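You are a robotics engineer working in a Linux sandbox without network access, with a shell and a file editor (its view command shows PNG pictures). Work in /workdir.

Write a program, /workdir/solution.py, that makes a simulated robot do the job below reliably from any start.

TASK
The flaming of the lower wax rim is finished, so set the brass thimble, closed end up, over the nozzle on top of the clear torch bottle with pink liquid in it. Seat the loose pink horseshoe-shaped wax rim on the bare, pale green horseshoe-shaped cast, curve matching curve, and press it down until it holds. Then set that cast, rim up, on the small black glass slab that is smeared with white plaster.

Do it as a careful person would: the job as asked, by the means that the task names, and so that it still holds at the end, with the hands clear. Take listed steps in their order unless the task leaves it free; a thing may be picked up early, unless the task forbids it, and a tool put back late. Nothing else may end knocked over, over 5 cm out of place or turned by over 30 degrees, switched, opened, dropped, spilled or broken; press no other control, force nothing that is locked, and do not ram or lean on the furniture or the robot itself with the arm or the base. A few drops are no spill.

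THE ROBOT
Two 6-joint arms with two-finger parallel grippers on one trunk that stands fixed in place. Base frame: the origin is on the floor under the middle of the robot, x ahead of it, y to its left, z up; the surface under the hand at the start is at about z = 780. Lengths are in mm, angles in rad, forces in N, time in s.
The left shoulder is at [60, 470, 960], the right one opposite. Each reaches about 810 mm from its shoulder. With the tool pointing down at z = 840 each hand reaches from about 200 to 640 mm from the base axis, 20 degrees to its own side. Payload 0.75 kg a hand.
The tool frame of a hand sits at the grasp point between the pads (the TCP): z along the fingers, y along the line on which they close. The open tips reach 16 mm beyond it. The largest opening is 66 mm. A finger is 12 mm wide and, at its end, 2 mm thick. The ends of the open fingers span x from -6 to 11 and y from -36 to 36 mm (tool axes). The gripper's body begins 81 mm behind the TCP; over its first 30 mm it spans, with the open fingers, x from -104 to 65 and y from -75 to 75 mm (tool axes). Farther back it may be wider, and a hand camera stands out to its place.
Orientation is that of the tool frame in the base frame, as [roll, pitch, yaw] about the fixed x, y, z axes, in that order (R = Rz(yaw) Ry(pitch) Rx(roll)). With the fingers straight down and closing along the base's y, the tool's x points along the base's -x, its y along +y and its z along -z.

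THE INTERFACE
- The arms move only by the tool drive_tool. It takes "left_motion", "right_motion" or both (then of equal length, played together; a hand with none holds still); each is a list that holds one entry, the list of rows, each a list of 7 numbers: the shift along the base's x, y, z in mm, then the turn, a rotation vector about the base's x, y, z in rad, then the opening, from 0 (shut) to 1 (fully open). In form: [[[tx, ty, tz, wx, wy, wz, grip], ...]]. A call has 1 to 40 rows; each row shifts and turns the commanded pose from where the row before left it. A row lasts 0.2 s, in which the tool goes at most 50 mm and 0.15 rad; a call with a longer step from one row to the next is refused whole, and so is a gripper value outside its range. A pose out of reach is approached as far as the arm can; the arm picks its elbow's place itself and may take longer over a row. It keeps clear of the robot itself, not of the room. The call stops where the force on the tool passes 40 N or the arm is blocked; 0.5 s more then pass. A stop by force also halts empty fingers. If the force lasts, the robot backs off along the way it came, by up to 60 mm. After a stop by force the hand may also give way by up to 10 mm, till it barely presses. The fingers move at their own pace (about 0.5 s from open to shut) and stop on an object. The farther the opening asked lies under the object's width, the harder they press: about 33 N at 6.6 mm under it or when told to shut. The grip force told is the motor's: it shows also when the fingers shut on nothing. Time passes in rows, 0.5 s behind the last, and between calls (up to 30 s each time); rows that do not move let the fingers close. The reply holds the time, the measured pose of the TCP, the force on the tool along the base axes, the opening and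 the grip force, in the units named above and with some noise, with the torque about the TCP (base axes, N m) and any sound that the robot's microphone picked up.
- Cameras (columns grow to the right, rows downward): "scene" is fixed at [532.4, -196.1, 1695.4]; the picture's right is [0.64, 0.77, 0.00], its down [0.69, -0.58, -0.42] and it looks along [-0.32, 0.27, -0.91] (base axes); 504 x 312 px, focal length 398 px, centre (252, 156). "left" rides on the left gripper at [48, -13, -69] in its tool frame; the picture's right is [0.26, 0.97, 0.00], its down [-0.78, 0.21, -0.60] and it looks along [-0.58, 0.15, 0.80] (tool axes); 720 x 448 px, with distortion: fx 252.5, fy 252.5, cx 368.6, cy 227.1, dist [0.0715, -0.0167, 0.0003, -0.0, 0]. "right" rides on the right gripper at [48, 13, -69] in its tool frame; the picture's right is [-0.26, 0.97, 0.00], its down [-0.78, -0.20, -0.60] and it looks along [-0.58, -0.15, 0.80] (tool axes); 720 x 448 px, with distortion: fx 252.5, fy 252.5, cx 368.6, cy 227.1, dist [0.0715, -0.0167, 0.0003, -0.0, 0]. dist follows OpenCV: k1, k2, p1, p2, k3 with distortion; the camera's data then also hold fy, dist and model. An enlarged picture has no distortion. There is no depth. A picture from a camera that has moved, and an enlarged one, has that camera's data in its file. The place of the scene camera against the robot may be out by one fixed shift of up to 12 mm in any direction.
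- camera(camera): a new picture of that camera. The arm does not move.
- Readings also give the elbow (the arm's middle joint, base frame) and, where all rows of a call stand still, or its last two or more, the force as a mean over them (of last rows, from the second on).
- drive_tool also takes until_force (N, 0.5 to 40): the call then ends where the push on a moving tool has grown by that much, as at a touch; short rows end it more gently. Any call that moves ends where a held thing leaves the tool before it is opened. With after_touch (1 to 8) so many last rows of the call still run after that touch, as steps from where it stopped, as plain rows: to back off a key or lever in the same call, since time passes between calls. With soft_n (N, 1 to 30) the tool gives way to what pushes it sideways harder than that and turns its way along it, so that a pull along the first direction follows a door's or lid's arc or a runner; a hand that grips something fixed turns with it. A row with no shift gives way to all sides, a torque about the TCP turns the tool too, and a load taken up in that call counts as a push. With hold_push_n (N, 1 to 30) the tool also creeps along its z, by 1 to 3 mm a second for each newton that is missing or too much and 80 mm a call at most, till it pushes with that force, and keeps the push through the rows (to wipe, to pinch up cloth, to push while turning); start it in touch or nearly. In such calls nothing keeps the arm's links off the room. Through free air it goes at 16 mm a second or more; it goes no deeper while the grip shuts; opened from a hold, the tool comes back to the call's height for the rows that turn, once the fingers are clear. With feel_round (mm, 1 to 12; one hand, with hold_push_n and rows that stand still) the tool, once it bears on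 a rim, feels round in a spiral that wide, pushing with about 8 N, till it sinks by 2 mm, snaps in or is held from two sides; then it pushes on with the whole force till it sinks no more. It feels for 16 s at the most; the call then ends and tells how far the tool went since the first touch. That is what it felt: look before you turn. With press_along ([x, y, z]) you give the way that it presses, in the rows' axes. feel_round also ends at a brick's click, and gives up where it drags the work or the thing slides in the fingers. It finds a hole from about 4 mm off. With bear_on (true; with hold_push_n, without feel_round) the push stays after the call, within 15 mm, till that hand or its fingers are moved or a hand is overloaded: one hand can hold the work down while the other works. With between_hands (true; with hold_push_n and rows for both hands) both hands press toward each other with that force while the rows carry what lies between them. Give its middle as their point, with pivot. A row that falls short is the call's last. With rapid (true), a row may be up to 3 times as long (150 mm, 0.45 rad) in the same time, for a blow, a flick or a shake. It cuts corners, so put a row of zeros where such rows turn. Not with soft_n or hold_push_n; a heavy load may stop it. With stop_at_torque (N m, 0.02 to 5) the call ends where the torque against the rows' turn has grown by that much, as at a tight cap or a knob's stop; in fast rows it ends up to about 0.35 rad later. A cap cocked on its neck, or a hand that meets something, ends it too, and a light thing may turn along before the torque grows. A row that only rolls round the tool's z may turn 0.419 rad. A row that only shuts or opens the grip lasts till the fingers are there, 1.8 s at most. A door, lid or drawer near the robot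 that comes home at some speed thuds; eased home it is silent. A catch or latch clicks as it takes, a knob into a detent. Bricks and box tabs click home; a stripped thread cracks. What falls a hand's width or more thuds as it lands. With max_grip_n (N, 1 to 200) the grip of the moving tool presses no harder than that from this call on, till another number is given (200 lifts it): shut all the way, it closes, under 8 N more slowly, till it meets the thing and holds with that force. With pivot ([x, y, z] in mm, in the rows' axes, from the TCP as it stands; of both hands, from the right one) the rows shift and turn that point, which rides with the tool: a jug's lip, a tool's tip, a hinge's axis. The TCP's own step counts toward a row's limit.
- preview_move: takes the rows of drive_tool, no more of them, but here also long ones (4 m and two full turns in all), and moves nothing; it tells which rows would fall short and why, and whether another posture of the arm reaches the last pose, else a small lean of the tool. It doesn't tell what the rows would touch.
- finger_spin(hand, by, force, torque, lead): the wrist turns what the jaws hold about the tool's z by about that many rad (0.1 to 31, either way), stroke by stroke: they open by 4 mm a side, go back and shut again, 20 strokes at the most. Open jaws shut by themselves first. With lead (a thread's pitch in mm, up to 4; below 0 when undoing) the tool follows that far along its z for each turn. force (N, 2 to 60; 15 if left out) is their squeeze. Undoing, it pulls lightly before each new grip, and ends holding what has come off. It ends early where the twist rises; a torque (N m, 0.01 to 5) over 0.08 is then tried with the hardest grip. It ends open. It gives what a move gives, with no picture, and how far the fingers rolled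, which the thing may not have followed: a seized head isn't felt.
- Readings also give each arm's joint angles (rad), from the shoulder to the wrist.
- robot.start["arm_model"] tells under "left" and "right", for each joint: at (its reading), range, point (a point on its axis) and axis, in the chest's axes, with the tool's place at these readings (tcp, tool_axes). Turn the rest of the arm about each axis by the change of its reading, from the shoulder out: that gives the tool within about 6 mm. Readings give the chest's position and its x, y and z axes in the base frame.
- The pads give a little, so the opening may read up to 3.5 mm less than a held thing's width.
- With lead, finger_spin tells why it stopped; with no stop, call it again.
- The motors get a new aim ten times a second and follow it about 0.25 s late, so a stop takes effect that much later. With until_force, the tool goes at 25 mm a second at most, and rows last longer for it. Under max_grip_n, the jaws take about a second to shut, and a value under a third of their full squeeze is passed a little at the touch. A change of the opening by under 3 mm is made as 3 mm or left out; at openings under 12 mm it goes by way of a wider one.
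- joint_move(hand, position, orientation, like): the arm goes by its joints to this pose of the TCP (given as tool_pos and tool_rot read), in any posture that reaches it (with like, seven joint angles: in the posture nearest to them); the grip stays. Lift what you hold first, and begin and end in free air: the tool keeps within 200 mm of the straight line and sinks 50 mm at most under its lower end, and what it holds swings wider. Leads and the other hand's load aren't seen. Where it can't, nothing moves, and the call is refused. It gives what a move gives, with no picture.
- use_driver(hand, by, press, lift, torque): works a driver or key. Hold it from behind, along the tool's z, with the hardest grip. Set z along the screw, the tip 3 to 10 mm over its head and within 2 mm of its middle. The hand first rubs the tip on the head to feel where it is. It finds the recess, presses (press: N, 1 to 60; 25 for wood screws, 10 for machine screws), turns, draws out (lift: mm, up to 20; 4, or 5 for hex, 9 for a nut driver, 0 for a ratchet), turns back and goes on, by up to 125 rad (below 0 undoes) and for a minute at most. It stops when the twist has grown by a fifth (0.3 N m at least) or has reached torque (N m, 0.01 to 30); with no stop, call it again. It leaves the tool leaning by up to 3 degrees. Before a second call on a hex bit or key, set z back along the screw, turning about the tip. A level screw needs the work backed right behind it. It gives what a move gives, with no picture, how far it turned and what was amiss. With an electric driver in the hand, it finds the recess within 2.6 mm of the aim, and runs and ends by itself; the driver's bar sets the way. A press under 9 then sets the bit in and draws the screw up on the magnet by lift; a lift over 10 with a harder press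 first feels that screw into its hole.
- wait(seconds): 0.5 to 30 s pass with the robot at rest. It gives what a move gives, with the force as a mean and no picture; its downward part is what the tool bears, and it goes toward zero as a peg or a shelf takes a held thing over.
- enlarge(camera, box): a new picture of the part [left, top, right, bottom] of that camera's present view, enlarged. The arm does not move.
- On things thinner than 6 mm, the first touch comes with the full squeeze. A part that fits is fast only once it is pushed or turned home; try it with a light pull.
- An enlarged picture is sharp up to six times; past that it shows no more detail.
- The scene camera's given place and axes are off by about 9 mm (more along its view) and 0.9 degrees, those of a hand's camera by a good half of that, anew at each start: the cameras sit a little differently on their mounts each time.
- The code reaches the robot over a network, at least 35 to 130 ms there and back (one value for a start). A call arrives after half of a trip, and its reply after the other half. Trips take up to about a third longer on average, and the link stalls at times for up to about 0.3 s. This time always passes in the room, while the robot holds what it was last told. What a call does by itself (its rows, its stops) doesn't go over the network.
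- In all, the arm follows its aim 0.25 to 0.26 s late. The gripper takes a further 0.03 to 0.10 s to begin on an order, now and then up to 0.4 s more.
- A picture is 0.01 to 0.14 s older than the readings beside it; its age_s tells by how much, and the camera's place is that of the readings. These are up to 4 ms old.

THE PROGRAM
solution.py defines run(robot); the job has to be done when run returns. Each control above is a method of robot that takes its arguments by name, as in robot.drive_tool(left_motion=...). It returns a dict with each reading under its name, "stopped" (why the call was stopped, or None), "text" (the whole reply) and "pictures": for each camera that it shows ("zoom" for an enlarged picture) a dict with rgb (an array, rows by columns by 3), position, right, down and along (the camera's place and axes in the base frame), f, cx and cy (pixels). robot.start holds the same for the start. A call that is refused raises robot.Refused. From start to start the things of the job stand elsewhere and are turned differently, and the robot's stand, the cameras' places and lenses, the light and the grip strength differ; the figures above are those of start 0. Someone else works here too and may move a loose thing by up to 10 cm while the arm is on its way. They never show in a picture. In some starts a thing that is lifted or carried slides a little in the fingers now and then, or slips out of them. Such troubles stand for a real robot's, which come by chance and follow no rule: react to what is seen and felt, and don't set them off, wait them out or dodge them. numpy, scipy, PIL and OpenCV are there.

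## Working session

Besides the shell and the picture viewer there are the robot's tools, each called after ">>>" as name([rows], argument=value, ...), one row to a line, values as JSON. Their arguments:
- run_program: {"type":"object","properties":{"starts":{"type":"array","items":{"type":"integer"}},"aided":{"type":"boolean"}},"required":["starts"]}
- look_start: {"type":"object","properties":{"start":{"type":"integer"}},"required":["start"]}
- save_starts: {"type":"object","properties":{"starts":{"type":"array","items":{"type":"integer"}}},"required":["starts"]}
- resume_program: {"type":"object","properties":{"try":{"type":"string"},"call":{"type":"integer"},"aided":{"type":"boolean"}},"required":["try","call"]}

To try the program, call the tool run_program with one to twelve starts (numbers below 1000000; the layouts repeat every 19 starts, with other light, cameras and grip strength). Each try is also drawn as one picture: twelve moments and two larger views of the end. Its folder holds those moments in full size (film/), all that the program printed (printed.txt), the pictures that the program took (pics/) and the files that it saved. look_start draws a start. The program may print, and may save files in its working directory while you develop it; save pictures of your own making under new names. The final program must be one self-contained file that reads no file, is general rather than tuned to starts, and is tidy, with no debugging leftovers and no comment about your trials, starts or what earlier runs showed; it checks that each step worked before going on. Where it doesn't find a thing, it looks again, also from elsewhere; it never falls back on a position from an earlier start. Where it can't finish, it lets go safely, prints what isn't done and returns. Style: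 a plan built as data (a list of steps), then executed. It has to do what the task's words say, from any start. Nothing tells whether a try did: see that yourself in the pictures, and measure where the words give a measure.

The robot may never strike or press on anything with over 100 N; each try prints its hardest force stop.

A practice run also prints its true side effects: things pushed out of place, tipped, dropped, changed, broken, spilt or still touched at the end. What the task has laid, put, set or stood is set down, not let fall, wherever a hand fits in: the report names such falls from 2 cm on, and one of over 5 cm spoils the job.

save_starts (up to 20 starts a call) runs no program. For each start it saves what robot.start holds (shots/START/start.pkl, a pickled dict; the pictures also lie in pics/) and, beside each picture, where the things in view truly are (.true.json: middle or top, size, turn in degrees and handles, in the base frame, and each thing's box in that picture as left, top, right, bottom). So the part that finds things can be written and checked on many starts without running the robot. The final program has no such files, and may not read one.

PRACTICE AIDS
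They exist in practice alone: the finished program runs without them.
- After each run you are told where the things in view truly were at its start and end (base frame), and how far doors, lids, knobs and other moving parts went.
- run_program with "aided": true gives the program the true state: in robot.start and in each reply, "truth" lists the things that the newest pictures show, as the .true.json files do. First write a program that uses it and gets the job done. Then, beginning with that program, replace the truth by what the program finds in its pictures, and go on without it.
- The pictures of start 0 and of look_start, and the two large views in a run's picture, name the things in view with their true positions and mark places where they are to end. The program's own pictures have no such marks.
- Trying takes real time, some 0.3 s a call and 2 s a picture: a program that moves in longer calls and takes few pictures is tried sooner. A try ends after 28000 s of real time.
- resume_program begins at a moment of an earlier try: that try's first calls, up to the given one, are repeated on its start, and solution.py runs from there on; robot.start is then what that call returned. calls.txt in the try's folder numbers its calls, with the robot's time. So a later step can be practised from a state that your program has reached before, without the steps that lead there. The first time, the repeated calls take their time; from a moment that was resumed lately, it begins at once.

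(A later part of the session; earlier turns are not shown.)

View /workdir/runs/061_start368/film.png

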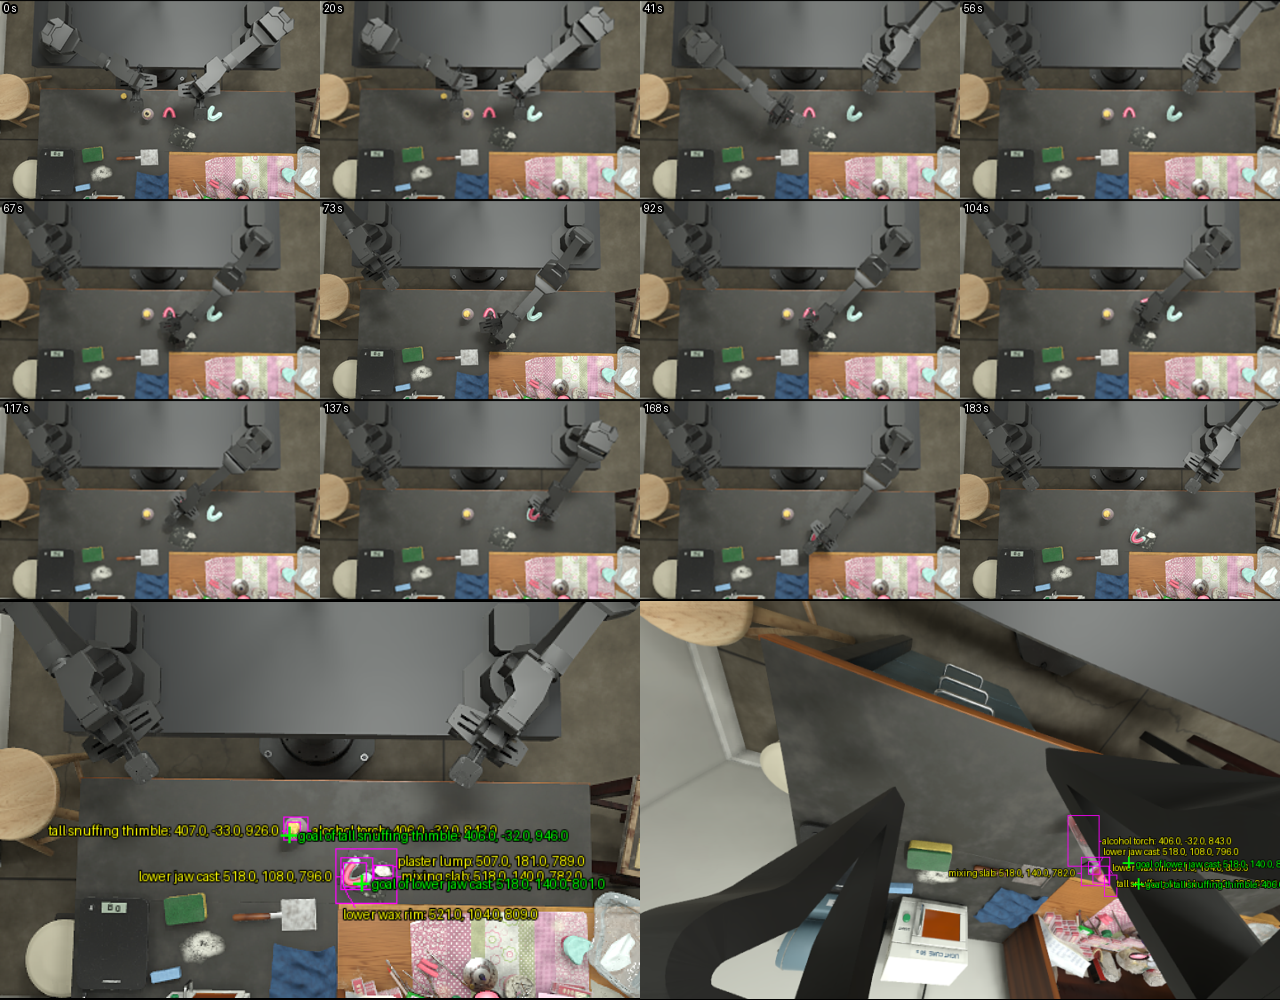

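>>> run_program(starts=[372,373,374,375,376,377,378,379,380,381,382,383])

```text
start 372: the program ran to its end; ended at 117 s after 89 calls; force stops 0; side effects: none; picture: runs/062_start372/film.png
truly, at the start (base frame, mm): tall snuffing thimble middle [340.0, -172.0, 797.0], turned 47.0 degrees; torch head middle [427.0, -108.0, 916.0], turned -47.0 degrees; lower jaw cast middle [421.0, 217.0, 791.0], turned 177.0 degrees; mixing slab middle [484.0, 62.0, 782.0], turned -120.0 degrees; lower wax rim middle [344.0, 20.0, 790.0], turned -90.0 degrees; alcohol torch middle [427.0, -108.0, 843.0], turned -47.0 degrees; plaster lump middle [489.0, 20.0, 789.0], turned -117.0 degrees; hot rim plate middle [570.0, -134.0, 789.0], turned -87.0 degrees; sponge middle [555.0, -350.0, 796.0]
truly, at the end (base frame, mm): tall snuffing thimble middle [428.0, -109.0, 926.0], turned 95.0 degrees; torch head middle [427.0, -108.0, 916.0], turned -47.0 degrees; lower jaw cast middle [490.0, 91.0, 796.0], turned -151.0 degrees; mixing slab middle [484.0, 62.0, 782.0], turned -120.0 degrees; alcohol torch middle [427.0, -108.0, 843.0], turned -47.0 degrees; sponge middle [555.0, -350.0, 796.0]; lower wax rim middle [487.0, 96.0, 809.0], turned -149.0 degrees
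truly, parts that move: curing box door turns from 0 (shut) to 115 (open) degrees: 0 at the start, 0 to 0 on the way, 0 at the end; tooth box lid turns from 0 (shut) to 170 (open) degrees: -0 at the start, -0 to -0 on the way, -0 at the end; start button slides from 0 (shut) to 3 (open) mm: -0 at the start, -0 to -0 on the way, -0 at the end; tooth box lid turns from 0 (shut) to 170 (open) degrees: -0 at the start, -0 to -0 on the way, -0 at the end; tooth box lid turns from 0 (shut) to 170 (open) degrees: -0 at the start, -0 to -0 on the way, -0 at the end; tooth box lid turns from 0 (shut) to 170 (open) degrees: -0 at the start, -0 to -0 on the way, -0 at the end; pliers handle turns from 0 (shut) to -22 (open) degrees: 0 at the start, 0 to 0 on the way, 0 at the end

start 373: the program ran to its end; ended at 151 s after 99 calls; force stops 0; side effects: none; picture: runs/062_start373/film.png
truly, at the start (base frame, mm): tall snuffing thimble middle [260.0, -71.0, 797.0], turned 81.0 degrees; torch head middle [392.0, -57.0, 916.0], turned 95.0 degrees; lower jaw cast middle [443.0, 250.0, 791.0], turned 152.0 degrees; mixing slab middle [463.0, 56.0, 782.0], turned -5.0 degrees; alcohol torch middle [392.0, -57.0, 843.0], turned 95.0 degrees; lower wax rim middle [344.0, 20.0, 790.0], turned -90.0 degrees; plaster lump middle [499.0, 78.0, 789.0], turned -2.0 degrees; hot rim plate middle [570.0, -134.0, 789.0], turned -87.0 degrees
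truly, at the end (base frame, mm): tall snuffing thimble middle [393.0, -56.0, 926.0], turned -33.0 degrees; torch head middle [392.0, -57.0, 916.0], turned 95.0 degrees; lower jaw cast middle [433.0, 60.0, 796.0], turned -155.0 degrees; mixing slab middle [463.0, 56.0, 782.0], turned -5.0 degrees; alcohol torch middle [392.0, -57.0, 843.0], turned 95.0 degrees; lower wax rim middle [431.0, 65.0, 809.0], turned -155.0 degrees; sponge middle [555.0, -350.0, 796.0]
truly, parts that move: curing box door turns from 0 (shut) to 115 (open) degrees: 0 at the start, 0 to 0 on the way, 0 at the end; tooth box lid turns from 0 (shut) to 170 (open) degrees: -0 at the start, -0 to -0 on the way, -0 at the end; tooth box lid turns from 0 (shut) to 170 (open) degrees: -0 at the start, -0 to -0 on the way, -0 at the end; tooth box lid turns from 0 (shut) to 170 (open) degrees: -0 at the start, -0 to -0 on the way, -0 at the end; tooth box lid turns from 0 (shut) to 170 (open) degrees: -0 at the start, -0 to -0 on the way, -0 at the end; tooth box lid turns from 0 (shut) to 170 (open) degrees: -0 at the start, -0 to -0 on the way, -0 at the end; pliers handle turns from 0 (shut) to -22 (open) degrees: 0 at the start, 0 to 0 on the way, 0 at the end
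stopped in row 3 (left hand): the held thing left the tool; the commanded pose is now the measured one

start 374: the program ran to its end; ended at 121 s after 86 calls; force stops 0; side effects: none; picture: runs/062_start374/film.png
truly, at the start (base frame, mm): tall snuffing thimble middle [322.0, -180.0, 797.0], turned 17.0 degrees; torch head middle [377.0, -87.0, 916.0], turned -92.0 degrees; lower jaw cast middle [330.0, 115.0, 791.0], turned -54.0 degrees; mixing slab middle [469.0, 171.0, 782.0], turned -160.0 degrees; alcohol torch middle [377.0, -87.0, 843.0], turned -92.0 degrees; lower wax rim middle [344.0, 20.0, 790.0], turned -90.0 degrees; plaster lump middle [446.0, 136.0, 789.0], turned -157.0 degrees; hot rim plate middle [570.0, -134.0, 789.0], turned -87.0 degrees
truly, at the end (base frame, mm): tall snuffing thimble middle [375.0, -87.0, 926.0], turned -51.0 degrees; torch head middle [377.0, -87.0, 916.0], turned -92.0 degrees; lower jaw cast middle [477.0, 188.0, 796.0], turned -100.0 degrees; mixing slab middle [469.0, 171.0, 782.0], turned -160.0 degrees; alcohol torch middle [377.0, -87.0, 843.0], turned -92.0 degrees; lower wax rim middle [472.0, 189.0, 809.0], turned -101.0 degrees; plaster lump middle [446.0, 136.0, 789.0], turned -157.0 degrees; sponge middle [555.0, -350.0, 796.0]
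truly, parts that move: curing box door turns from 0 (shut) to 115 (open) degrees: 0 at the start, 0 to 0 on the way, 0 at the end; start button slides from 0 (shut) to 3 (open) mm: -0 at the start, -0 to -0 on the way, -0 at the end; tooth box lid turns from 0 (shut) to 170 (open) degrees: -0 at the start, -0 to -0 on the way, -0 at the end; tooth box lid turns from 0 (shut) to 170 (open) degrees: -0 at the start, -0 to -0 on the way, -0 at the end; tooth box lid turns from 0 (shut) to 170 (open) degrees: -0 at the start, -0 to -0 on the way, -0 at the end; pliers handle turns from 0 (shut) to -22 (open) degrees: 0 at the start, 0 to 0 on the way, 0 at the end

start 375: the program ran to its end; ended at 138 s after 95 calls; force stops 0; side effects: none; picture: runs/062_start375/film.png
truly, at the start (base frame, mm): tall snuffing thimble middle [470.0, -19.0, 797.0], turned 86.0 degrees; torch head middle [444.0, -166.0, 916.0], turned -126.0 degrees; lower jaw cast middle [409.0, 276.0, 791.0], turned -53.0 degrees; mixing slab middle [500.0, 129.0, 782.0], turned 172.0 degrees; alcohol torch middle [444.0, -166.0, 843.0], turned -126.0 degrees; lower wax rim middle [394.0, 20.0, 790.0], turned -90.0 degrees; plaster lump middle [463.0, 109.0, 789.0], turned 175.0 degrees; hot rim plate middle [620.0, -134.0, 789.0], turned -87.0 degrees
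truly, at the end (base frame, mm): tall snuffing thimble middle [444.0, -167.0, 926.0], turned 165.0 degrees; torch head middle [444.0, -166.0, 916.0], turned -126.0 degrees; lower jaw cast middle [515.0, 142.0, 796.0], turned -128.0 degrees; mixing slab middle [500.0, 129.0, 782.0], turned 172.0 degrees; alcohol torch middle [444.0, -166.0, 843.0], turned -126.0 degrees; lower wax rim middle [511.0, 145.0, 809.0], turned -128.0 degrees; plaster lump middle [463.0, 109.0, 789.0], turned 175.0 degrees
truly, parts that move: tooth box lid turns from 0 (shut) to 170 (open) degrees: -0 at the start, -0 to -0 on the way, -0 at the end; tooth box lid turns from 0 (shut) to 170 (open) degrees: -0 at the start, -0 to -0 on the way, -0 at the end; tooth box lid turns from 0 (shut) to 170 (open) degrees: -0 at the start, -0 to -0 on the way, -0 at the end; curing box door turns from 0 (shut) to 115 (open) degrees: 0 at the start, 0 to 0 on the way, 0 at the end; start button slides from 0 (shut) to 3 (open) mm: -0 at the start, -0 to -0 on the way, -0 at the end; pliers handle turns from 0 (shut) to -22 (open) degrees: 0 at the start, 0 to 0 on the way, 0 at the end
the thimble is not where it was

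start 376: the program ran to its end; ended at 125 s after 83 calls; force stops 0; side effects: none; picture: runs/062_start376/film.png
truly, at the start (base frame, mm): tall snuffing thimble middle [251.0, -9.0, 797.0], turned 176.0 degrees; torch head middle [425.0, -67.0, 916.0], turned 145.0 degrees; lower jaw cast middle [372.0, 218.0, 791.0], turned 69.0 degrees; mixing slab middle [478.0, 86.0, 782.0], turned -13.0 degrees; alcohol torch middle [425.0, -67.0, 843.0], turned 145.0 degrees; lower wax rim middle [344.0, 20.0, 790.0], turned -90.0 degrees; plaster lump middle [517.0, 103.0, 789.0], turned -10.0 degrees; hot rim plate middle [570.0, -134.0, 789.0], turned -87.0 degrees
truly, at the end (base frame, mm): tall snuffing thimble middle [426.0, -68.0, 926.0], turned 73.0 degrees; torch head middle [425.0, -67.0, 916.0], turned 145.0 degrees; lower jaw cast middle [462.0, 73.0, 796.0], turned 47.0 degrees; mixing slab middle [478.0, 86.0, 782.0], turned -13.0 degrees; alcohol torch middle [425.0, -67.0, 843.0], turned 145.0 degrees; sponge middle [555.0, -350.0, 796.0]; lower wax rim middle [466.0, 69.0, 809.0], turned 47.0 degrees
truly, parts that move: curing box door turns from 0 (shut) to 115 (open) degrees: 0 at the start, 0 to 0 on the way, 0 at the end; tooth box lid turns from 0 (shut) to 170 (open) degrees: -0 at the start, -0 to -0 on the way, -0 at the end; tooth box lid turns from 0 (shut) to 170 (open) degrees: -0 at the start, -0 to -0 on the way, -0 at the end; tooth box lid turns from 0 (shut) to 170 (open) degrees: -0 at the start, -0 to -0 on the way, -0 at the end; tooth box lid turns from 0 (shut) to 170 (open) degrees: -0 at the start, -0 to -0 on the way, -0 at the end; pliers handle turns from 0 (shut) to -22 (open) degrees: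 0 at the start, 0 to 0 on the way, 0 at the end

start 377: the program ran to its end; ended at 114 s after 87 calls; force stops 0; side effects: none; picture: runs/062_start377/film.png
truly, at the start (base frame, mm): tall snuffing thimble middle [451.0, -207.0, 797.0], turned -119.0 degrees; torch head middle [480.0, -110.0, 916.0], turned 72.0 degrees; lower jaw cast middle [285.0, 114.0, 791.0], turned -67.0 degrees; mixing slab middle [498.0, 76.0, 782.0], turned 24.0 degrees; alcohol torch middle [480.0, -110.0, 843.0], turned 72.0 degrees; lower wax rim middle [344.0, -30.0, 790.0], turned -90.0 degrees; hot rim plate middle [570.0, -184.0, 789.0], turned -87.0 degrees; plaster lump middle [519.0, 113.0, 789.0], turned 27.0 degrees; sponge middle [555.0, -400.0, 796.0]
truly, at the end (base frame, mm): tall snuffing thimble middle [479.0, -110.0, 926.0], turned 152.0 degrees; torch head middle [480.0, -110.0, 916.0], turned 72.0 degrees; lower jaw cast middle [471.0, 64.0, 796.0], turned -126.0 degrees; mixing slab middle [498.0, 76.0, 782.0], turned 24.0 degrees; alcohol torch middle [480.0, -110.0, 843.0], turned 72.0 degrees; sponge middle [555.0, -400.0, 796.0]; lower wax rim middle [467.0, 67.0, 809.0], turned -126.0 degrees
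truly, parts that move: curing box door turns from 0 (shut) to 115 (open) degrees: 0 at the start, 0 to 0 on the way, 0 at the end; start button slides from 0 (shut) to 3 (open) mm: -0 at the start, -0 to -0 on the way, -0 at the end; tooth box lid turns from 0 (shut) to 170 (open) degrees: -0 at the start, -0 to -0 on the way, -0 at the end; tooth box lid turns from 0 (shut) to 170 (open) degrees: -0 at the start, -0 to -0 on the way, -0 at the end; tooth box lid turns from 0 (shut) to 170 (open) degrees: -0 at the start, -0 to -0 on the way, -0 at the end; tooth box lid turns from 0 (shut) to 170 (open) degrees: -0 at the start, -0 to -0 on the way, -0 at the end; pliers handle turns from 0 (shut) to -22 (open) degrees: 0 at the start, 0 to 0 on the way, 0 at the end

start 378: the program ran to its end; ended at 127 s after 84 calls; force stops 0; side effects: none; picture: runs/062_start378/film.png
truly, at the start (base frame, mm): tall snuffing thimble middle [267.0, -206.0, 797.0], turned -112.0 degrees; torch head middle [467.0, -126.0, 916.0], turned -41.0 degrees; lower jaw cast middle [326.0, 81.0, 791.0], turned -128.0 degrees; mixing slab middle [508.0, 73.0, 782.0], turned 105.0 degrees; lower wax rim middle [344.0, -30.0, 790.0], turned -90.0 degrees; alcohol torch middle [467.0, -126.0, 843.0], turned -41.0 degrees; plaster lump middle [475.0, 99.0, 789.0], turned 108.0 degrees; hot rim plate middle [570.0, -184.0, 789.0], turned -87.0 degrees
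truly, at the end (base frame, mm): tall snuffing thimble middle [466.0, -126.0, 926.0], turned 151.0 degrees; torch head middle [467.0, -126.0, 916.0], turned -41.0 degrees; lower jaw cast middle [524.0, 55.0, 796.0], turned 46.0 degrees; mixing slab middle [508.0, 73.0, 782.0], turned 106.0 degrees; alcohol torch middle [467.0, -126.0, 843.0], turned -41.0 degrees; sponge middle [555.0, -400.0, 796.0]; plaster lump middle [475.0, 99.0, 789.0], turned 109.0 degrees
truly, parts that move: curing box door turns from 0 (shut) to 115 (open) degrees: 0 at the start, 0 to 0 on the way, 0 at the end; tooth box lid turns from 0 (shut) to 170 (open) degrees: -0 at the start, -0 to -0 on the way, -0 at the end; tooth box lid turns from 0 (shut) to 170 (open) degrees: -0 at the start, -0 to -0 on the way, -0 at the end; tooth box lid turns from 0 (shut) to 170 (open) degrees: -0 at the start, -0 to -0 on the way, -0 at the end; tooth box lid turns from 0 (shut) to 170 (open) degrees: -0 at the start, -0 to -0 on the way, -0 at the end; pliers handle turns from 0 (shut) to -22 (open) degrees: 0 at the start, 0 to 0 on the way, 0 at the end

start 379: the program ran to its end; ended at 164 s after 117 calls; force stops 0; side effects: none; picture: runs/062_start379/film.png
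truly, at the start (base frame, mm): tall snuffing thimble middle [254.0, 46.0, 797.0], turned 32.0 degrees; torch head middle [447.0, -186.0, 916.0], turned 89.0 degrees; lower jaw cast middle [284.0, 136.0, 791.0], turned 18.0 degrees; mixing slab middle [461.0, 71.0, 782.0], turned 1.0 degrees; alcohol torch middle [447.0, -186.0, 843.0], turned 89.0 degrees; lower wax rim middle [344.0, 20.0, 790.0], turned -90.0 degrees; plaster lump middle [495.0, 96.0, 789.0], turned 4.0 degrees; hot rim plate middle [570.0, -134.0, 789.0], turned -87.0 degrees
truly, at the end (base frame, mm): tall snuffing thimble middle [446.0, -185.0, 926.0], turned -142.0 degrees; torch head middle [447.0, -186.0, 916.0], turned 88.0 degrees; lower jaw cast middle [448.0, 55.0, 796.0], turned 61.0 degrees; mixing slab middle [461.0, 71.0, 782.0], turned 1.0 degrees; alcohol torch middle [447.0, -186.0, 843.0], turned 88.0 degrees; sponge middle [555.0, -350.0, 796.0]; lower wax rim middle [452.0, 53.0, 809.0], turned 61.0 degrees; plaster lump middle [495.0, 96.0, 789.0], turned 4.0 degrees
truly, parts that move: curing box door turns from 0 (shut) to 115 (open) degrees: 0 at the start, 0 to 0 on the way, 0 at the end; start button slides from 0 (shut) to 3 (open) mm: -0 at the start, -0 to -0 on the way, -0 at the end; rag wheel turns from 0 (shut) to 360 (open) degrees: 0 at the start, 0 to 0 on the way, 0 at the end; kitchen scale tare button slides from 0 (shut) to 2 (open) mm: -0 at the start, -0 to -0 on the way, -0 at the end; top drawer slides from 0 (shut) to 320 (open) mm: 0 at the start, 0 to 0 on the way, 0 at the end; tooth box lid turns from 0 (shut) to 170 (open) degrees: -0 at the start, -0 to -0 on the way, -0 at the end; tooth box lid turns from 0 (shut) to 170 (open) degrees: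 -0 at the start, -0 to -0 on the way, -0 at the end; tooth box lid turns from 0 (shut) to 170 (open) degrees: -0 at the start, -0 to -0 on the way, -0 at the end
the torch is not where it was
the torch is not where it was

start 380: the program ran to its end; ended at 143 s after 92 calls; force stops 0; side effects: none; picture: runs/062_start380/film.png
truly, at the start (base frame, mm): tall snuffing thimble middle [325.0, -228.0, 797.0], turned -35.0 degrees; torch head middle [473.0, -75.0, 916.0], turned 21.0 degrees; lower jaw cast middle [295.0, 145.0, 791.0], turned -15.0 degrees; mixing slab middle [476.0, 79.0, 782.0], turned 144.0 degrees; lower wax rim middle [344.0, 20.0, 790.0], turned -90.0 degrees; plaster lump middle [434.0, 79.0, 789.0], turned 147.0 degrees; alcohol torch middle [473.0, -75.0, 843.0], turned 21.0 degrees; hot rim plate middle [570.0, -134.0, 789.0], turned -87.0 degrees
truly, at the end (base frame, mm): tall snuffing thimble middle [472.0, -77.0, 926.0], turned 98.0 degrees; torch head middle [473.0, -75.0, 916.0], turned 21.0 degrees; lower jaw cast middle [504.0, 75.0, 796.0], turned 69.0 degrees; mixing slab middle [476.0, 79.0, 782.0], turned 144.0 degrees; sponge middle [555.0, -350.0, 796.0]; alcohol torch middle [473.0, -75.0, 843.0], turned 21.0 degrees; plaster lump middle [434.0, 79.0, 789.0], turned 147.0 degrees
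truly, parts that move: curing box door turns from 0 (shut) to 115 (open) degrees: 0 at the start, 0 to 0 on the way, 0 at the end; kitchen scale tare button slides from 0 (shut) to 2 (open) mm: -0 at the start, -0 to -0 on the way, -0 at the end; start button slides from 0 (shut) to 3 (open) mm: -0 at the start, -0 to -0 on the way, -0 at the end; dial turns from 0 (shut) to 355 (open) degrees: 0 at the start, 0 to 0 on the way, 0 at the end; tooth box lid turns from 0 (shut) to 170 (open) degrees: -0 at the start, -0 to -0 on the way, -0 at the end; tooth box lid turns from 0 (shut) to 170 (open) degrees: -0 at the start, -0 to -0 on the way, -0 at the end; tooth box lid turns from 0 (shut) to 170 (open) degrees: -0 at the start, -0 to -0 on the way, -0 at the end; tooth box lid turns from 0 (shut) to 170 (open) degrees: -0 at the start, -0 to -0 on the way, -0 at the end
the thimble is not where it was

start 381: the program ran to its end; ended at 118 s after 87 calls; force stops 0; side effects: none; picture: runs/062_start381/film.png
truly, at the start (base frame, mm): tall snuffing thimble middle [406.0, -63.0, 797.0], turned 179.0 degrees; torch head middle [523.0, 46.0, 916.0], turned 26.0 degrees; lower jaw cast middle [321.0, 214.0, 791.0], turned 102.0 degrees; mixing slab middle [527.0, 168.0, 782.0], turned -154.0 degrees; lower wax rim middle [394.0, 70.0, 790.0], turned -90.0 degrees; plaster lump middle [507.0, 131.0, 789.0], turned -151.0 degrees; alcohol torch middle [523.0, 46.0, 843.0], turned 26.0 degrees; hot rim plate middle [620.0, -84.0, 789.0], turned -87.0 degrees
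truly, at the end (base frame, mm): tall snuffing thimble middle [522.0, 46.0, 926.0], turned 169.0 degrees; torch head middle [523.0, 46.0, 916.0], turned 26.0 degrees; lower jaw cast middle [554.0, 177.0, 796.0], turned 56.0 degrees; mixing slab middle [527.0, 168.0, 782.0], turned -154.0 degrees; plaster lump middle [507.0, 131.0, 789.0], turned -151.0 degrees; lower wax rim middle [558.0, 174.0, 809.0], turned 56.0 degrees
truly, parts that move: top drawer slides from 0 (shut) to 320 (open) mm: 0 at the start, 0 to 0 on the way, 0 at the end; curing box door turns from 0 (shut) to 115 (open) degrees: 0 at the start, 0 to 0 on the way, 0 at the end; tooth box lid turns from 0 (shut) to 170 (open) degrees: -0 at the start, -0 to -0 on the way, -0 at the end; tooth box lid turns from 0 (shut) to 170 (open) degrees: -0 at the start, -0 to -0 on the way, -0 at the end; tooth box lid turns from 0 (shut) to 170 (open) degrees: -0 at the start, -0 to -0 on the way, -0 at the end; tooth box lid turns from 0 (shut) to 170 (open) degrees: -0 at the start, -0 to -0 on the way, -0 at the end; tooth box lid turns from 0 (shut) to 170 (open) degrees: -0 at the start, -0 to -0 on the way, -0 at the end; pliers handle turns from 0 (shut) to -22 (open) degrees: 0 at the start, 0 to 0 on the way, 0 at the end

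start 382: the program ran to its end; ended at 115 s after 81 calls; force stops 0; side effects: none; picture: runs/062_start382/film.png
truly, at the start (base frame, mm): tall snuffing thimble middle [437.0, 7.0, 797.0], turned 104.0 degrees; torch head middle [351.0, -140.0, 916.0], turned 95.0 degrees; lower jaw cast middle [334.0, 252.0, 791.0], turned 36.0 degrees; mixing slab middle [468.0, 109.0, 782.0], turned 80.0 degrees; alcohol torch middle [351.0, -140.0, 843.0], turned 95.0 degrees; lower wax rim middle [344.0, 20.0, 790.0], turned -90.0 degrees; plaster lump middle [449.0, 147.0, 789.0], turned 83.0 degrees; hot rim plate middle [570.0, -134.0, 789.0], turned -87.0 degrees
truly, at the end (base frame, mm): tall snuffing thimble middle [351.0, -140.0, 926.0], turned 89.0 degrees; torch head middle [351.0, -140.0, 916.0], turned 95.0 degrees; lower jaw cast middle [477.0, 77.0, 796.0], turned 50.0 degrees; mixing slab middle [468.0, 109.0, 782.0], turned 80.0 degrees; alcohol torch middle [351.0, -140.0, 843.0], turned 95.0 degrees; plaster lump middle [449.0, 147.0, 789.0], turned 83.0 degrees; sponge middle [555.0, -350.0, 796.0]; lower wax rim middle [481.0, 73.0, 809.0], turned 50.0 degrees
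truly, parts that move: tooth box lid turns from 0 (shut) to 170 (open) degrees: -0 at the start, -0 to -0 on the way, -0 at the end; tooth box lid turns from 0 (shut) to 170 (open) degrees: -0 at the start, -0 to -0 on the way, -0 at the end; tooth box lid turns from 0 (shut) to 170 (open) degrees: -0 at the start, -0 to -0 on the way, -0 at the end; curing box door turns from 0 (shut) to 115 (open) degrees: 0 at the start, 0 to 0 on the way, 0 at the end; pliers handle turns from 0 (shut) to -22 (open) degrees: 0 at the start, 0 to 0 on the way, 0 at the end

start 383: the program ran to its end; ended at 118 s after 85 calls; force stops 0; side effects: none; picture: runs/062_start383/film.png
truly, at the start (base frame, mm): tall snuffing thimble middle [314.0, -157.0, 797.0], turned -54.0 degrees; torch head middle [441.0, -11.0, 916.0], turned 86.0 degrees; lower jaw cast middle [347.0, 173.0, 791.0], turned -15.0 degrees; mixing slab middle [490.0, 117.0, 782.0], turned -38.0 degrees; alcohol torch middle [441.0, -11.0, 843.0], turned 86.0 degrees; lower wax rim middle [344.0, 20.0, 790.0], turned -90.0 degrees; plaster lump middle [532.0, 115.0, 789.0], turned -35.0 degrees; hot rim plate middle [570.0, -134.0, 789.0], turned -87.0 degrees
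truly, at the end (base frame, mm): tall snuffing thimble middle [442.0, -12.0, 926.0], turned 41.0 degrees; torch head middle [441.0, -11.0, 916.0], turned 86.0 degrees; lower jaw cast middle [467.0, 122.0, 796.0], turned 52.0 degrees; mixing slab middle [490.0, 117.0, 782.0], turned -38.0 degrees; lower wax rim middle [471.0, 119.0, 809.0], turned 52.0 degrees; sponge middle [555.0, -350.0, 796.0]; alcohol torch middle [441.0, -11.0, 843.0], turned 86.0 degrees
truly, parts that move: tooth box lid turns from 0 (shut) to 170 (open) degrees: -0 at the start, -0 to -0 on the way, -0 at the end; tooth box lid turns from 0 (shut) to 170 (open) degrees: -0 at the start, -0 to -0 on the way, -0 at the end; tooth box lid turns from 0 (shut) to 170 (open) degrees: -0 at the start, -0 to -0 on the way, -0 at the end; tooth box lid turns from 0 (shut) to 170 (open) degrees: -0 at the start, -0 to -0 on the way, -0 at the end; pliers handle turns from 0 (shut) to -22 (open) degrees: 0 at the start, 0 to 0 on the way, 0 at the end
```

```bash
cd /workdir && sed -n 1,520p solution.py
```

```text
"""Caps the torch with the thimble, presses the wax rim onto the cast and sets the cast on the glass slab.

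plan() lists the steps as data and a Worker carries them out. Each thing is found by fitting the outline of its
model to the pictures. All fits go into one survey, which also works out how far the cameras and the joints are
from their readings, so that a hand is steered by what its camera shows. Each step is checked before the next;
after a slip or a failed check, the things are sought again and what is left of the step is done anew.

Lengths are in mm, angles in rad and forces in N. Poses are 4 x 4 matrices, in the base frame unless said otherwise.
"""

import itertools
import math
import re
from collections import deque, namedtuple

import cv2
import numpy as np
from scipy.linalg import block_diag
from scipy.spatial.distance import cdist
from scipy.spatial.transform import Rotation

UP = np.array([0.0, 0.0, 1.0])
TABLE = 780.0
FULL_OPENING = 66.0
DOWNWARD = np.diag([-1.0, 1.0, -1.0, 1.0])


# ------------------------------------------------------------------ geometry

def turn(vector):
    """Rotation matrix of a rotation vector."""
    return cv2.Rodrigues(np.asarray(vector, float))[0]


def turn_vector(matrix):
    return Rotation.from_matrix(matrix).as_rotvec()


def frame(position=(0, 0, 0), rotation=np.eye(3)):
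    pose = np.eye(4)
    pose[:3, :3], pose[:3, 3] = rotation, position
    return pose


def upright(x, y, z, yaw=0.0):
    return frame((x, y, z), turn(UP * yaw))


def small(vector):
    """Pose of a shift and a rotation vector."""
    return frame(vector[:3], turn(vector[3:]))


def difference(pose):
    """Shift and rotation vector of a pose."""
    return np.r_[pose[:3, 3], turn_vector(pose[:3, :3])]


def inverse(pose):
    return frame(-pose[:3, :3].T @ pose[:3, 3], pose[:3, :3].T)


def apply(pose, points):
    return np.asarray(points, float) @ pose[:3, :3].T + pose[:3, 3]


def twists(pose):
    """How small shifts and turns along a pose's own axes move everything that rides on it."""
    rotation = pose[:3, :3]
    return np.block([[rotation, np.cross(pose[:3, 3], rotation.T).T], [np.zeros((3, 3)), rotation]])


def raised(pose, height):
    return frame(UP * height) @ pose


def backed(pose, length):
    return pose @ frame(UP * -length)


def standing(pose):
    """The pose brought upright onto the bench."""
    return upright(*pose[:2, 3], TABLE, yaw_of(pose))


def yaw_of(pose):
    return math.atan2(pose[1, 0] - pose[0, 1], pose[0, 0] + pose[1, 1])


def tilt_of(pose):
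    return math.acos(np.clip(pose[2, 2], -1, 1))


def wrapped(angle):
    return (angle + math.pi) % (2 * math.pi) - math.pi


def unit(vector):
    return vector / np.linalg.norm(vector, axis=-1, keepdims=True)


def angle_about(axis, a, b):
    """The turn about the axis that takes a toward b."""
    return math.atan2(np.linalg.det([axis, a, b]), a @ b - (a @ axis) * (b @ axis))


def pointing(heading, lean=0.0):
    """Tool rotation whose camera faces the heading, the fingers leaning that way from straight down."""
    return turn(UP * heading) @ turn([0, -lean, 0]) @ DOWNWARD[:3, :3]


# ------------------------------------------------------------------ the arms

class Kinematics:
    """One arm's six joints, the last three of which meet in the wrist."""

    JOINTS = [0, 1, 3, 4, 5, 6]

    def __init__(self, model, chest):
        self.rest = np.array(model["at"])[self.JOINTS]
        self.limits = np.array(model["range"])[self.JOINTS]
        self.points = np.array(model["point"])[self.JOINTS] + chest
        self.axes = unit(np.array(model["axis"])[self.JOINTS])
        rotation = Rotation.from_matrix(np.array(model["tool_axes"]).T).as_matrix()
        self.tool = frame(np.array(model["tcp"]) + chest, rotation)
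        self.shoulder, self.elbow, self.wrist = self.points[[1, 2, 4]]
        self.links = np.linalg.norm([self.elbow - self.shoulder, self.wrist - self.elbow], axis=1)

    def chain(self, joints):
        """How each link has moved from its place in the model."""
        moved = [np.eye(4)]
        for axis, point, angle in zip(self.axes, self.points, joints - self.rest):
            rotation = turn(axis * angle)
            moved.append(moved[-1] @ frame(point - rotation @ point, rotation))
        return moved[1:]

    def forward(self, joints):
        return self.chain(joints)[-1] @ self.tool

    def reach(self, joints):
        """How far out from the first joint's axis and how high the tool is."""
        place = self.forward(joints)[:3, 3] - self.points[0]
        return np.array([np.linalg.norm(place[:2]), place[2]])

    def twists(self, joints):
        """How each joint moves everything that rides on the tool."""
        chain = self.chain(joints)
        axes = np.array([link[:3, :3] @ axis for link, axis in zip(chain, self.axes)])
        points = np.array([apply(link, point) for link, point in zip(chain, self.points)])
        return np.vstack([np.cross(points, axes).T, axes.T])

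    def solve(self, pose):
        """Joint angles for a tool pose with the elbow up; None beyond the arm's length."""
        motion = pose @ inverse(self.tool)
        reach, first = apply(motion, self.wrist) - self.shoulder, self.wrist - self.shoulder
        upper, fore = self.links
        bend = [(v @ v - upper ** 2 - fore ** 2) / (2 * upper * fore) for v in (reach, first)]
        if abs(bend[0]) >= 1:
            return None
        a = self.axes
        q = np.zeros(6)
        q[0] = angle_about(a[0], first, reach)
        q[2] = math.acos(bend[0]) - math.acos(bend[1])
        bent = self.elbow - self.shoulder + turn(a[2] * q[2]) @ (self.wrist - self.elbow)
        q[1] = angle_about(a[1], bent, turn(-a[0] * q[0]) @ reach)
        rest = (turn(a[0] * q[0]) @ turn(a[1] * q[1]) @ turn(a[2] * q[2])).T @ motion[:3, :3]
        along = rest @ a[5]
        offset = angle_about(a[4], a[3], a[5])
        q[4] = math.copysign(math.acos(np.clip(a[3] @ along, -1, 1)), offset) - offset
        q[3] = angle_about(a[3], turn(a[4] * q[4]) @ a[5], along)
        q[5] = angle_about(a[5], a[4], (turn(a[3] * q[3]) @ turn(a[4] * q[4])).T @ rest @ a[4])
        return wrapped(q + self.rest)


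# ------------------------------------------------------------------ pictures and outlines

def told_place(data):
    """The pose of a picture's camera as the robot tells it."""
    axes = Rotation.from_matrix(np.column_stack([data["right"], data["down"], data["along"]]))
    return frame(data["position"], axes.as_matrix())


def sample(image, pixels, border=cv2.BORDER_REPLICATE):
    pixels = pixels.astype(np.float32)
    return cv2.remap(image, pixels[..., 0], pixels[..., 1], cv2.INTER_LINEAR, borderMode=border)


class Picture:
    """A picture, its colours held as logarithms of their ratio to the bench's grey."""

    def __init__(self, data, grey=np.ones(3)):
        rgb = cv2.GaussianBlur(data["rgb"].astype(np.float32), (0, 0), 0.8)
        self.colours = np.moveaxis(np.log((rgb + 8) / grey).astype(np.float32), 2, 0)
        self.size = np.array(rgb.shape[1::-1])
        self.focal = np.array([data["f"], data.get("fy", data["f"])])
        self.centre = np.array([data["cx"], data["cy"]]) - 0.5
        self.bulge = np.array(data.get("dist", (0, 0)))[:2]

    def project(self, points):
        """Pixels of points given in the camera's frame."""
        slopes = points[..., :2] / np.maximum(points[..., 2:], 5.0)
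        square = np.minimum((slopes ** 2).sum(-1, keepdims=True), 3.5)
        return slopes * (1 + self.bulge[0] * square + self.bulge[1] * square ** 2) * self.focal + self.centre

    def blank(self):
        return np.zeros(self.size[::-1], np.uint8)

    def shows(self, pixels, hidden):
        """Which of these pixels lie inside the picture and outside a mask."""
        return sample(1 - hidden, pixels[None], cv2.BORDER_CONSTANT)[0] > 0


class Chart:
    """A square grid on the xy plane of a pose, on which a camera's view can be laid out."""

    def __init__(self, plane, reach, step):
        self.plane, self.step, self.half = plane, step, int(reach / step)

    def blank(self):
        return np.zeros((2 * self.half + 1,) * 2, np.uint8)

    def points(self):
        line = np.arange(-self.half, self.half + 1) * self.step
        return apply(self.plane, np.stack(np.meshgrid(line, line, [0.0]), -1)[:, :, 0])

    def project(self, points):
        """Grid places of points given in the camera's frame."""
        into = inverse(self.plane)
        eye, rays = into[:3, 3], points @ into[:3, :3].T
        return (eye[:2] - rays[:, :2] * eye[2] / np.minimum(rays[:, 2:], -0.25 * abs(eye[2]))) / self.step + self.half


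class Solid:
    """A body of convex pieces: the stretches between neighbouring rings of some tubes."""

    def __init__(self, *tubes):
        self.tubes, self.points = tubes, np.vstack([tube.reshape(-1, 3) for tube in tubes])
        self.pieces, first = [], 0
        for count, around, _ in (tube.shape for tube in tubes):
            self.pieces += [first + np.arange(k * around, (k + 2) * around) for k in range(count - 1)]
            first += count * around

    def cover(self, picture, pose, mask):
        """Marks what it covers in a mask and gives each piece's hull; the pose is in the camera's frame."""
        pixels = np.clip(picture.project(apply(pose, self.points)), -9000, 9000).astype(np.float32)
        hulls = [piece[cv2.convexHull(pixels[piece], returnPoints=False)[:, 0]] for piece in self.pieces]
        for hull in hulls:
            cv2.fillConvexPoly(mask, np.round(pixels[hull] * 8).astype(np.int32), 1, shift=3)
        return hulls

    def outline(self, picture, pose, hidden):
        """Points on its visible outline, their outward normals in the picture and the length each stands for.

        What it covers is added to the mask of hidden pixels.
        """
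        edges = np.vstack([np.column_stack([hull, np.roll(hull, -1)]) for hull in self.cover(picture, pose, hidden)])
        ends = picture.project(apply(pose, self.points))[edges]
        way = ends[:, 1] - ends[:, 0]
        lengths = np.linalg.norm(way, axis=1) * max(pose[2, 3], 20.0) / picture.focal[0]
        counts = np.clip(np.ceil(lengths / 1.5), 1, 60).astype(int)
        edge = np.repeat(np.arange(len(edges)), counts)
        share = ((np.arange(len(edge)) - (counts.cumsum() - counts)[edge] + 0.5) / counts[edge])[:, None]
        points = self.points[edges[edge, 0]] * (1 - share) + self.points[edges[edge, 1]] * share
        normals = unit(way[edge, ::-1] * [1, -1] + 1e-9)
        pixels = picture.project(apply(pose, points))
        seen = picture.shows(pixels + 2.5 * normals, hidden) & ((pixels > 3) & (pixels < picture.size - 4)).all(1)
        return points[seen], normals[seen], (lengths / counts)[edge][seen]


def find_edges(tone, pixels, normals, reach):
    """How far along each normal the tone falls most steeply, and by how much it falls there."""
    steps = np.arange(-reach - 3, reach + 4)
    profile = sample(tone, pixels[:, None] + normals[:, None] * steps[:, None])
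    fall = profile[:, :-4] + profile[:, 1:-3] - profile[:, 3:-1] - profile[:, 4:]
    best = 1 + (fall * (1 - 0.4 * (steps[2:-2] / reach) ** 2))[:, 1:-1].argmax(1)
    before, peak, after = (fall[np.arange(len(fall)), best + k] for k in (-1, 0, 1))
    bend = np.minimum(before - 2 * peak + after, -1e-9)
    return steps[2:-2][best] + np.clip(0.5 * (before - after) / bend, -1, 1), peak / 2


# ------------------------------------------------------------------ what the things look like

def lathe(profile, sides=32):
    """Rings of a turned shape from its (radius, height) pairs."""
    angles = np.linspace(0, 2 * math.pi, sides, endpoint=False)
    return np.array([np.column_stack([r * np.cos(angles), r * np.sin(angles), np.full(sides, z)]) for r, z in profile])


def horseshoe(curve, stations, section, widths=1.0, heights=1.0):
    """Rings of a section (outward, up) swept along an arch that opens toward y."""
    s, section = np.asarray(stations), np.asarray(section, float)
    x1, x3, y0, y2, y4 = curve
    middle = np.column_stack([x1 * s + x3 * s ** 3, y0 + y2 * s ** 2 + y4 * s ** 4, 0 * s])
    outward = unit(np.column_stack([2 * y2 * s + 4 * y4 * s ** 3, -x1 - 3 * x3 * s ** 2, 0 * s]))
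    out, up = (widths * section[:, 0])[..., None], (heights * section[:, 1])[..., None]
    return middle[:, None] + outward[:, None] * out + UP * up


def stroke(x0, y0, x1, y1, radius):
    """Rings of a smear on the slab."""
    return lathe([(radius, 5.0)] * 2, 8) + np.array([[(x0, y0, 0)], [(x1, y1, 0)]])


def fingers(width):
    """The two fingers at an opening, pointing down, the camera toward -x."""
    tip = np.array([(1.7, -0.2, -16.4), (-8.6, -0.1, -16.4), (-8.0, 1.4, -16.4), (4.5, 1.6, -16.4)])
    higher = np.array([(12.0, 2.5, 14.0), (-17.0, 3.7, 14.0), (-14.4, 13.5, 14.0), (19.7, 15.2, 14.0)])
    finger = tip + np.linspace(0, 2, 7)[:, None, None] * (higher - tip) + [0, width / 2, 0]
    return Model([Part(Solid(finger, finger * [1, -1, 1]), charcoal)], None, 0.0, 0.2, None)


def brass(red, green, blue):
    return 0.9 * (red + green) - 1.8 * blue - 4.0 * np.maximum(red - green - 0.24, 0)


def gleam(red, green, blue):
    """Brass, made to count for more where glare washes out its colour."""
    return brass(red, green, blue) * (1 + 5.0 * np.maximum(green - 0.55, 0))


def cream(red, green, blue):
    return 1.5 * (red + green) - 2.6 * blue


def pink(red, green, blue):
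    """Capped, so that the rim's see-through edge counts as much as its wax."""
    return np.minimum(1.9 * red - 1.5 * green, 0.9)


def mint(red, green, blue):
    return 3.0 * green - 2.2 * red


def blush(red, green, blue):
    return 3.0 * red - 1.6 * green


def white(red, green, blue):
    return 1.5 * np.minimum(red, blue)


def black(red, green, blue):
    return 0.2 - 0.5 * (red + green)


def charcoal(red, green, blue):
    """Linear in brightness, so that the shadows on a finger count for less than its outline."""
    return 1.7 * (1 - np.exp(0.5 * (red + green)))


# A part's tone is about 1 on it and 0 on the bench. Parts are listed from the top down.
# The cue is the tone by which a thing is sought, the level the height at which it is matched, the slack how far
# its outline may be off the model, and the turn step the angle between the headings tried (none for a round thing).
Part = namedtuple("Part", "solid tone")
Model = namedtuple("Model", "parts cue level slack turn_step cup", defaults=[None])

# A cup's outline is the same either way round. This is its own frame, mouth at the origin, in the model's frame,
# and the model and the turn that hold if its ends prove to be the other way round.
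Cup = namedtuple("Cup", "frame reverse turn")

THIMBLE = Model([Part(Solid(lathe([(14.45, 0), (14.45, 33.2), (13.7, 34)])), brass)], gleam, 22.0, 0.3, None,
                Cup(np.eye(4), "upturned thimble", math.pi / 2))

TORCH = Model([Part(Solid(lathe([(8.2, 132), (7.9, 135.4), (4.3, 137), (4.3, 148), (3.2, 151), (2.2, 152.7)])), black),
               Part(Solid(lathe([(16.7, 116), (16.05, 130), (15, 131.8)])), cream),
               Part(Solid(lathe([(24, 0), (26.7, 4.4), (27.1, 35), (27.2, 65), (27, 89), (23.3, 104), (15, 112)])),
                    blush)], blush, 115.0, 0.4, None)

RIM_CURVE = (31.7, -8.46, -16.54, 51.57, -9.48)
RIM_STATIONS = np.linspace(-1, 1, 21)
RIM_WAX = [(8.45, 4.2), (5.2, 18.2), (3.8, 19.9), (-4.0, 20.6), (-5.85, 18.1), (-7.75, 4.05)]
PLATE_FLANK = np.array([(7.65, 0.0), (9.85, 0.0), (7.2, 4.9), (4.35, 7.2), (2.9, 4.25)])
PLATE_ROOF = [(2.9, 4.25), (4.35, 7.2), (-4.35, 7.2), (-2.9, 4.25)]
RIM_PLATE = [horseshoe(RIM_CURVE, RIM_STATIONS, section, heights=1 + 0.31 * RIM_STATIONS[:, None] ** 2)
             for section in (PLATE_FLANK, PLATE_ROOF, PLATE_FLANK * [-1, 1])]
RIM = Model([Part(Solid(horseshoe(RIM_CURVE, 0.934 * RIM_STATIONS, RIM_WAX), *RIM_PLATE), pink)], pink, 12.0, 0.3, 12)

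CAST_CURVE = (29.01, -5.16, -20.19, 34.97, 9.06)
CAST_BASE = np.array([(8.3, -0.3), (11.1, 4.5), (12.9, 9.0), (11.9, 11.2), (5.15, 14.8),
                      (-5.2, 14.7), (-11.2, 12.0), (-12.5, 9.0), (-10.9, 4.0), (-8.4, 0.0)])
CAST_RIDGE = [(6.1, 15.0), (6.5, 16.8), (1.8, 20.7), (-1.9, 21.0), (-5.0, 18.8), (-6.0, 15.0)]
CAST_OUTSIDE = [52, 94, 101, 101, 107, 97, 98, 94, 98, 94, 103, 108, 110,
                99, 97, 96, 103, 106, 100, 98, 98, 102, 98, 85, 45]
CAST_INSIDE = [54, 88, 94, 99, 96, 98, 100, 105, 109, 106, 100, 101, 100,
               100, 100, 105, 108, 103, 103, 93, 93, 95, 100, 89, 52]
CAST_WIDTHS = np.where(CAST_BASE[:, :1] > 0, CAST_OUTSIDE, CAST_INSIDE).T / 100
CAST_HEIGHTS = np.r_[0.71, np.ones(23), 0.71][:, None]
CAST_STATIONS = np.r_[-1.1, -1.03, RIM_STATIONS, 1.03, 1.1]
CAST = Model([Part(Solid(horseshoe(CAST_CURVE, CAST_STATIONS, CAST_BASE, CAST_WIDTHS, CAST_HEIGHTS),
                         horseshoe(CAST_CURVE, 0.95 * RIM_STATIONS, CAST_RIDGE)), mint)], mint, 11.0, 0.35, 12)

SLAB_SIZE = np.array([125.0, 95.0, 5.0])
LUMP_RING = [(-23, -8), (-19, 8), (-7, 14), (12, 13), (24, 1), (10, -12), (-6, -14), (-20, -11)]
LUMP = np.array([[(34 + size * x, 25 + size * y, z) for x, y in LUMP_RING] for size, z in ((1, 5), (1, 8), (0.7, 14))])
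SMEARS = [(-48, -44, -41, -46, 2.3), (-47, -4, -34, -12, 3), (-46, 1, -33, 3.5, 2.3), (-52.5, 22.5, -48, 24, 2.8),
          (-44, 26, -44, 34.5, 2.2), (-42, 30, -35.5, 30, 2.7), (-32, 16.5, -26, 10.5, 2.8), (-20.5, 42, -16, 43, 4.3),
          (-1, 13, 6, 15, 3.7), (4, -33.5, 1, -29, 2.2), (3, -11, 16, -9, 3.3), (19.5, -19, 28, 2, 4),
          (14.5, -44.5, 22, -45, 3.5), (33, -42, 38, -41, 2.8), (47, -29, 42, -21, 2.7), (42, -21, 44, -15, 2.5),
          (51, -8, 55, -7, 3.2)]
SLAB = Model([Part(Solid(LUMP), white), Part(Solid(*[stroke(*smear) for smear in SMEARS]), white)], white, 6.0, 1.0, 5)

BENCH = Model([], None, 0.0, 0.0, None)


def moved(model, pose):
    parts = [Part(Solid(*[apply(pose, tube) for tube in part.solid.tubes]), part.tone) for part in model.parts]
    return model._replace(parts=parts)


def tumbled(model, cup, **changes):
    """The model of a cup that lies otherwise than upright."""
    return moved(model, cup.frame)._replace(cup=cup, **changes)


def joined(top, seat, bottom):
    """The model of one thing sitting fast on another, in the frame of the lower one."""
    return bottom._replace(parts=moved(top, seat).parts + bottom.parts, level=bottom.level + seat[2, 3] / 2,
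                           cue=lambda *colours: np.maximum(top.cue(*colours), bottom.cue(*colours)))


def all_points(model):
    return np.vstack([part.solid.points for part in model.parts])


def bulk(model):
    """Points about 7 mm apart all over a model."""
    rings = [part.solid.points[piece].reshape(2, -1, 3) for part in model.parts for piece in part.solid.pieces]
    points = np.vstack([np.zeros((0, 3))] + [np.linspace(low, high, 6).reshape(-1, 3) for low, high in rings])
    return points[np.unique(np.round(points / 7), axis=0, return_index=True)[1]]


# ------------------------------------------------------------------ finding a model in a picture

def likeness(picture, tone):
    return np.clip(tone(*picture.colours), -0.3, 1.2)


def patches(picture, hidden, model, plane, allowed, count):
    """The places on a plane where the model's colour stands out most, in the camera's frame."""
    chart = Chart(plane, 480.0, 3.0)
    points = chart.points()
    pixels = picture.project(points)
    seen = sample(1 - hidden, pixels, cv2.BORDER_CONSTANT).astype(np.float32) * (points[..., 2] > 20)
    colour = sample(likeness(picture, model.cue), pixels)
    near, far = (cv2.GaussianBlur(colour * seen, (0, 0), size) / (cv2.GaussianBlur(seen, (0, 0), size) + 0.1)
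                 for size in (4.0, 14.0))
    strength = (near - far) * allowed(points)
    peaks = (strength == cv2.dilate(strength, np.ones((17, 17), np.uint8))) & (strength > 0.08)
    return points[peaks][np.argsort(-strength[peaks])[:count]]


def match(picture, hidden, model, trials, plane, reach):
    """Slides trial poses along a plane; gives the best contrast between inside and surround, and its pose."""
    plane = plane if inverse(plane)[2, 3] > 0 else plane @ DOWNWARD
    points = np.vstack([apply(trial, all_points(model)) for trial in trials])
    radius = min(np.abs(Chart(plane, 0, 1.0).project(points)).max(), 90.0)
    step = radius / 40
    near = Chart(plane, radius + 8, step)
    wide = Chart(plane, near.half * step + reach, step)
    pixels = picture.project(wide.points())
    seen = sample(1 - hidden, pixels, cv2.BORDER_CONSTANT).astype(np.float32)
    colours = [sample(likeness(picture, part.tone), pixels) * seen for part in model.parts]

    def mean(colour, region):
        region = (region / max(region.sum(), 1)).astype(np.float32)
        share = cv2.matchTemplate(seen, region, cv2.TM_CCORR)
        return cv2.matchTemplate(colour, region, cv2.TM_CCORR) / np.maximum(share, 0.02), np.clip(share / 0.5, 0, 1)

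    best = (-1.0, trials[0])
    for trial in trials:
        covered, contrast = near.blank(), 0.0
        for part, colour in zip(model.parts, colours):
            above = covered.copy()
            part.solid.cover(near, trial, covered)
            inside = covered - above
            surround = cv2.dilate(inside, np.ones((9, 9), np.uint8)) * (1 - covered)
            (own, share), (other, around) = mean(colour, inside), mean(colour, surround)
            contrast = contrast + (own - other) * np.minimum(share, around) / len(model.parts)
        _, score, _, place = cv2.minMaxLoc(contrast)
        if score > best[0]:
            shift = np.r_[np.array(place) - (wide.half - near.half), 0] * step
            best = (score, frame(plane[:3, :3] @ shift) @ trial)
    return best


def wrong_way_round(picture, pose):
    """Whether the thimble's near end is even where it should show a lip round a shaded hollow, or the reverse."""
    mouth_is_near = inverse(pose)[2, 3] < 17
    rings = lathe([(radius, 0 if mouth_is_near else 34) for radius in (3, 5, 7, 9, 11, 13.2, 13.8)])
    light = sample(picture.colours[0], picture.project(apply(pose, rings)))
    unevenness = np.ptp(np.percentile(light[:5], (10, 90))) + np.median(light[5:].max(0) - light[4])
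    return (unevenness > 0.54) != mouth_is_near


# A pose in the camera's frame, the weighted equations (root @ step = pull) that the edges give for a step
# from it, the share of the visible outline that lies on edges, and the length of that outline.
Fit = namedtuple("Fit", "pose root pull agreement length")


def trace(picture, hidden, model, pose, guess, spread, reaches=(5.0, 3.5, 2.0, 1.2, 1.2)):
    """Draws the model's outline onto the picture's edges, held toward a guess with the given covariance."""
    tones = [part.tone(*picture.colours) for part in model.parts]
    firmness, step = np.linalg.inv(spread), np.zeros(6)
    for reach in reaches:
        pose = pose @ small(step)
        covered, rows = hidden.copy(), [np.zeros((0, 11))]
        for part, tone in zip(model.parts, tones):
            points, normals, lengths = part.solid.outline(picture, pose, covered)
            if len(points):
                seen = apply(pose, points)
                scale = seen[:, 2] / picture.focal[0]
                span = int(np.clip(max(reach, 3 * model.slack) / np.median(scale), 3, 40))
                offsets, falls = find_edges(tone, picture.project(seen), normals, span)
                push = np.column_stack([normals, -(normals * seen[:, :2]).sum(1) / seen[:, 2]]) @ pose[:3, :3]
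                rows.append(np.column_stack([push, np.cross(points, push), np.ones(len(points)), offsets * scale,
                                             scale, lengths, falls > 0.12]))
        rows = np.vstack(rows)
        slopes, (misses, scale, lengths, sharp) = rows[:, :7], rows[:, 7:].T
        slack = np.maximum(model.slack, 0.5 * scale)
        weights = sharp * lengths / 12 / slack ** 2 / (1 + (misses / np.maximum(1.3 * slack, 0.3 * reach)) ** 2)
```

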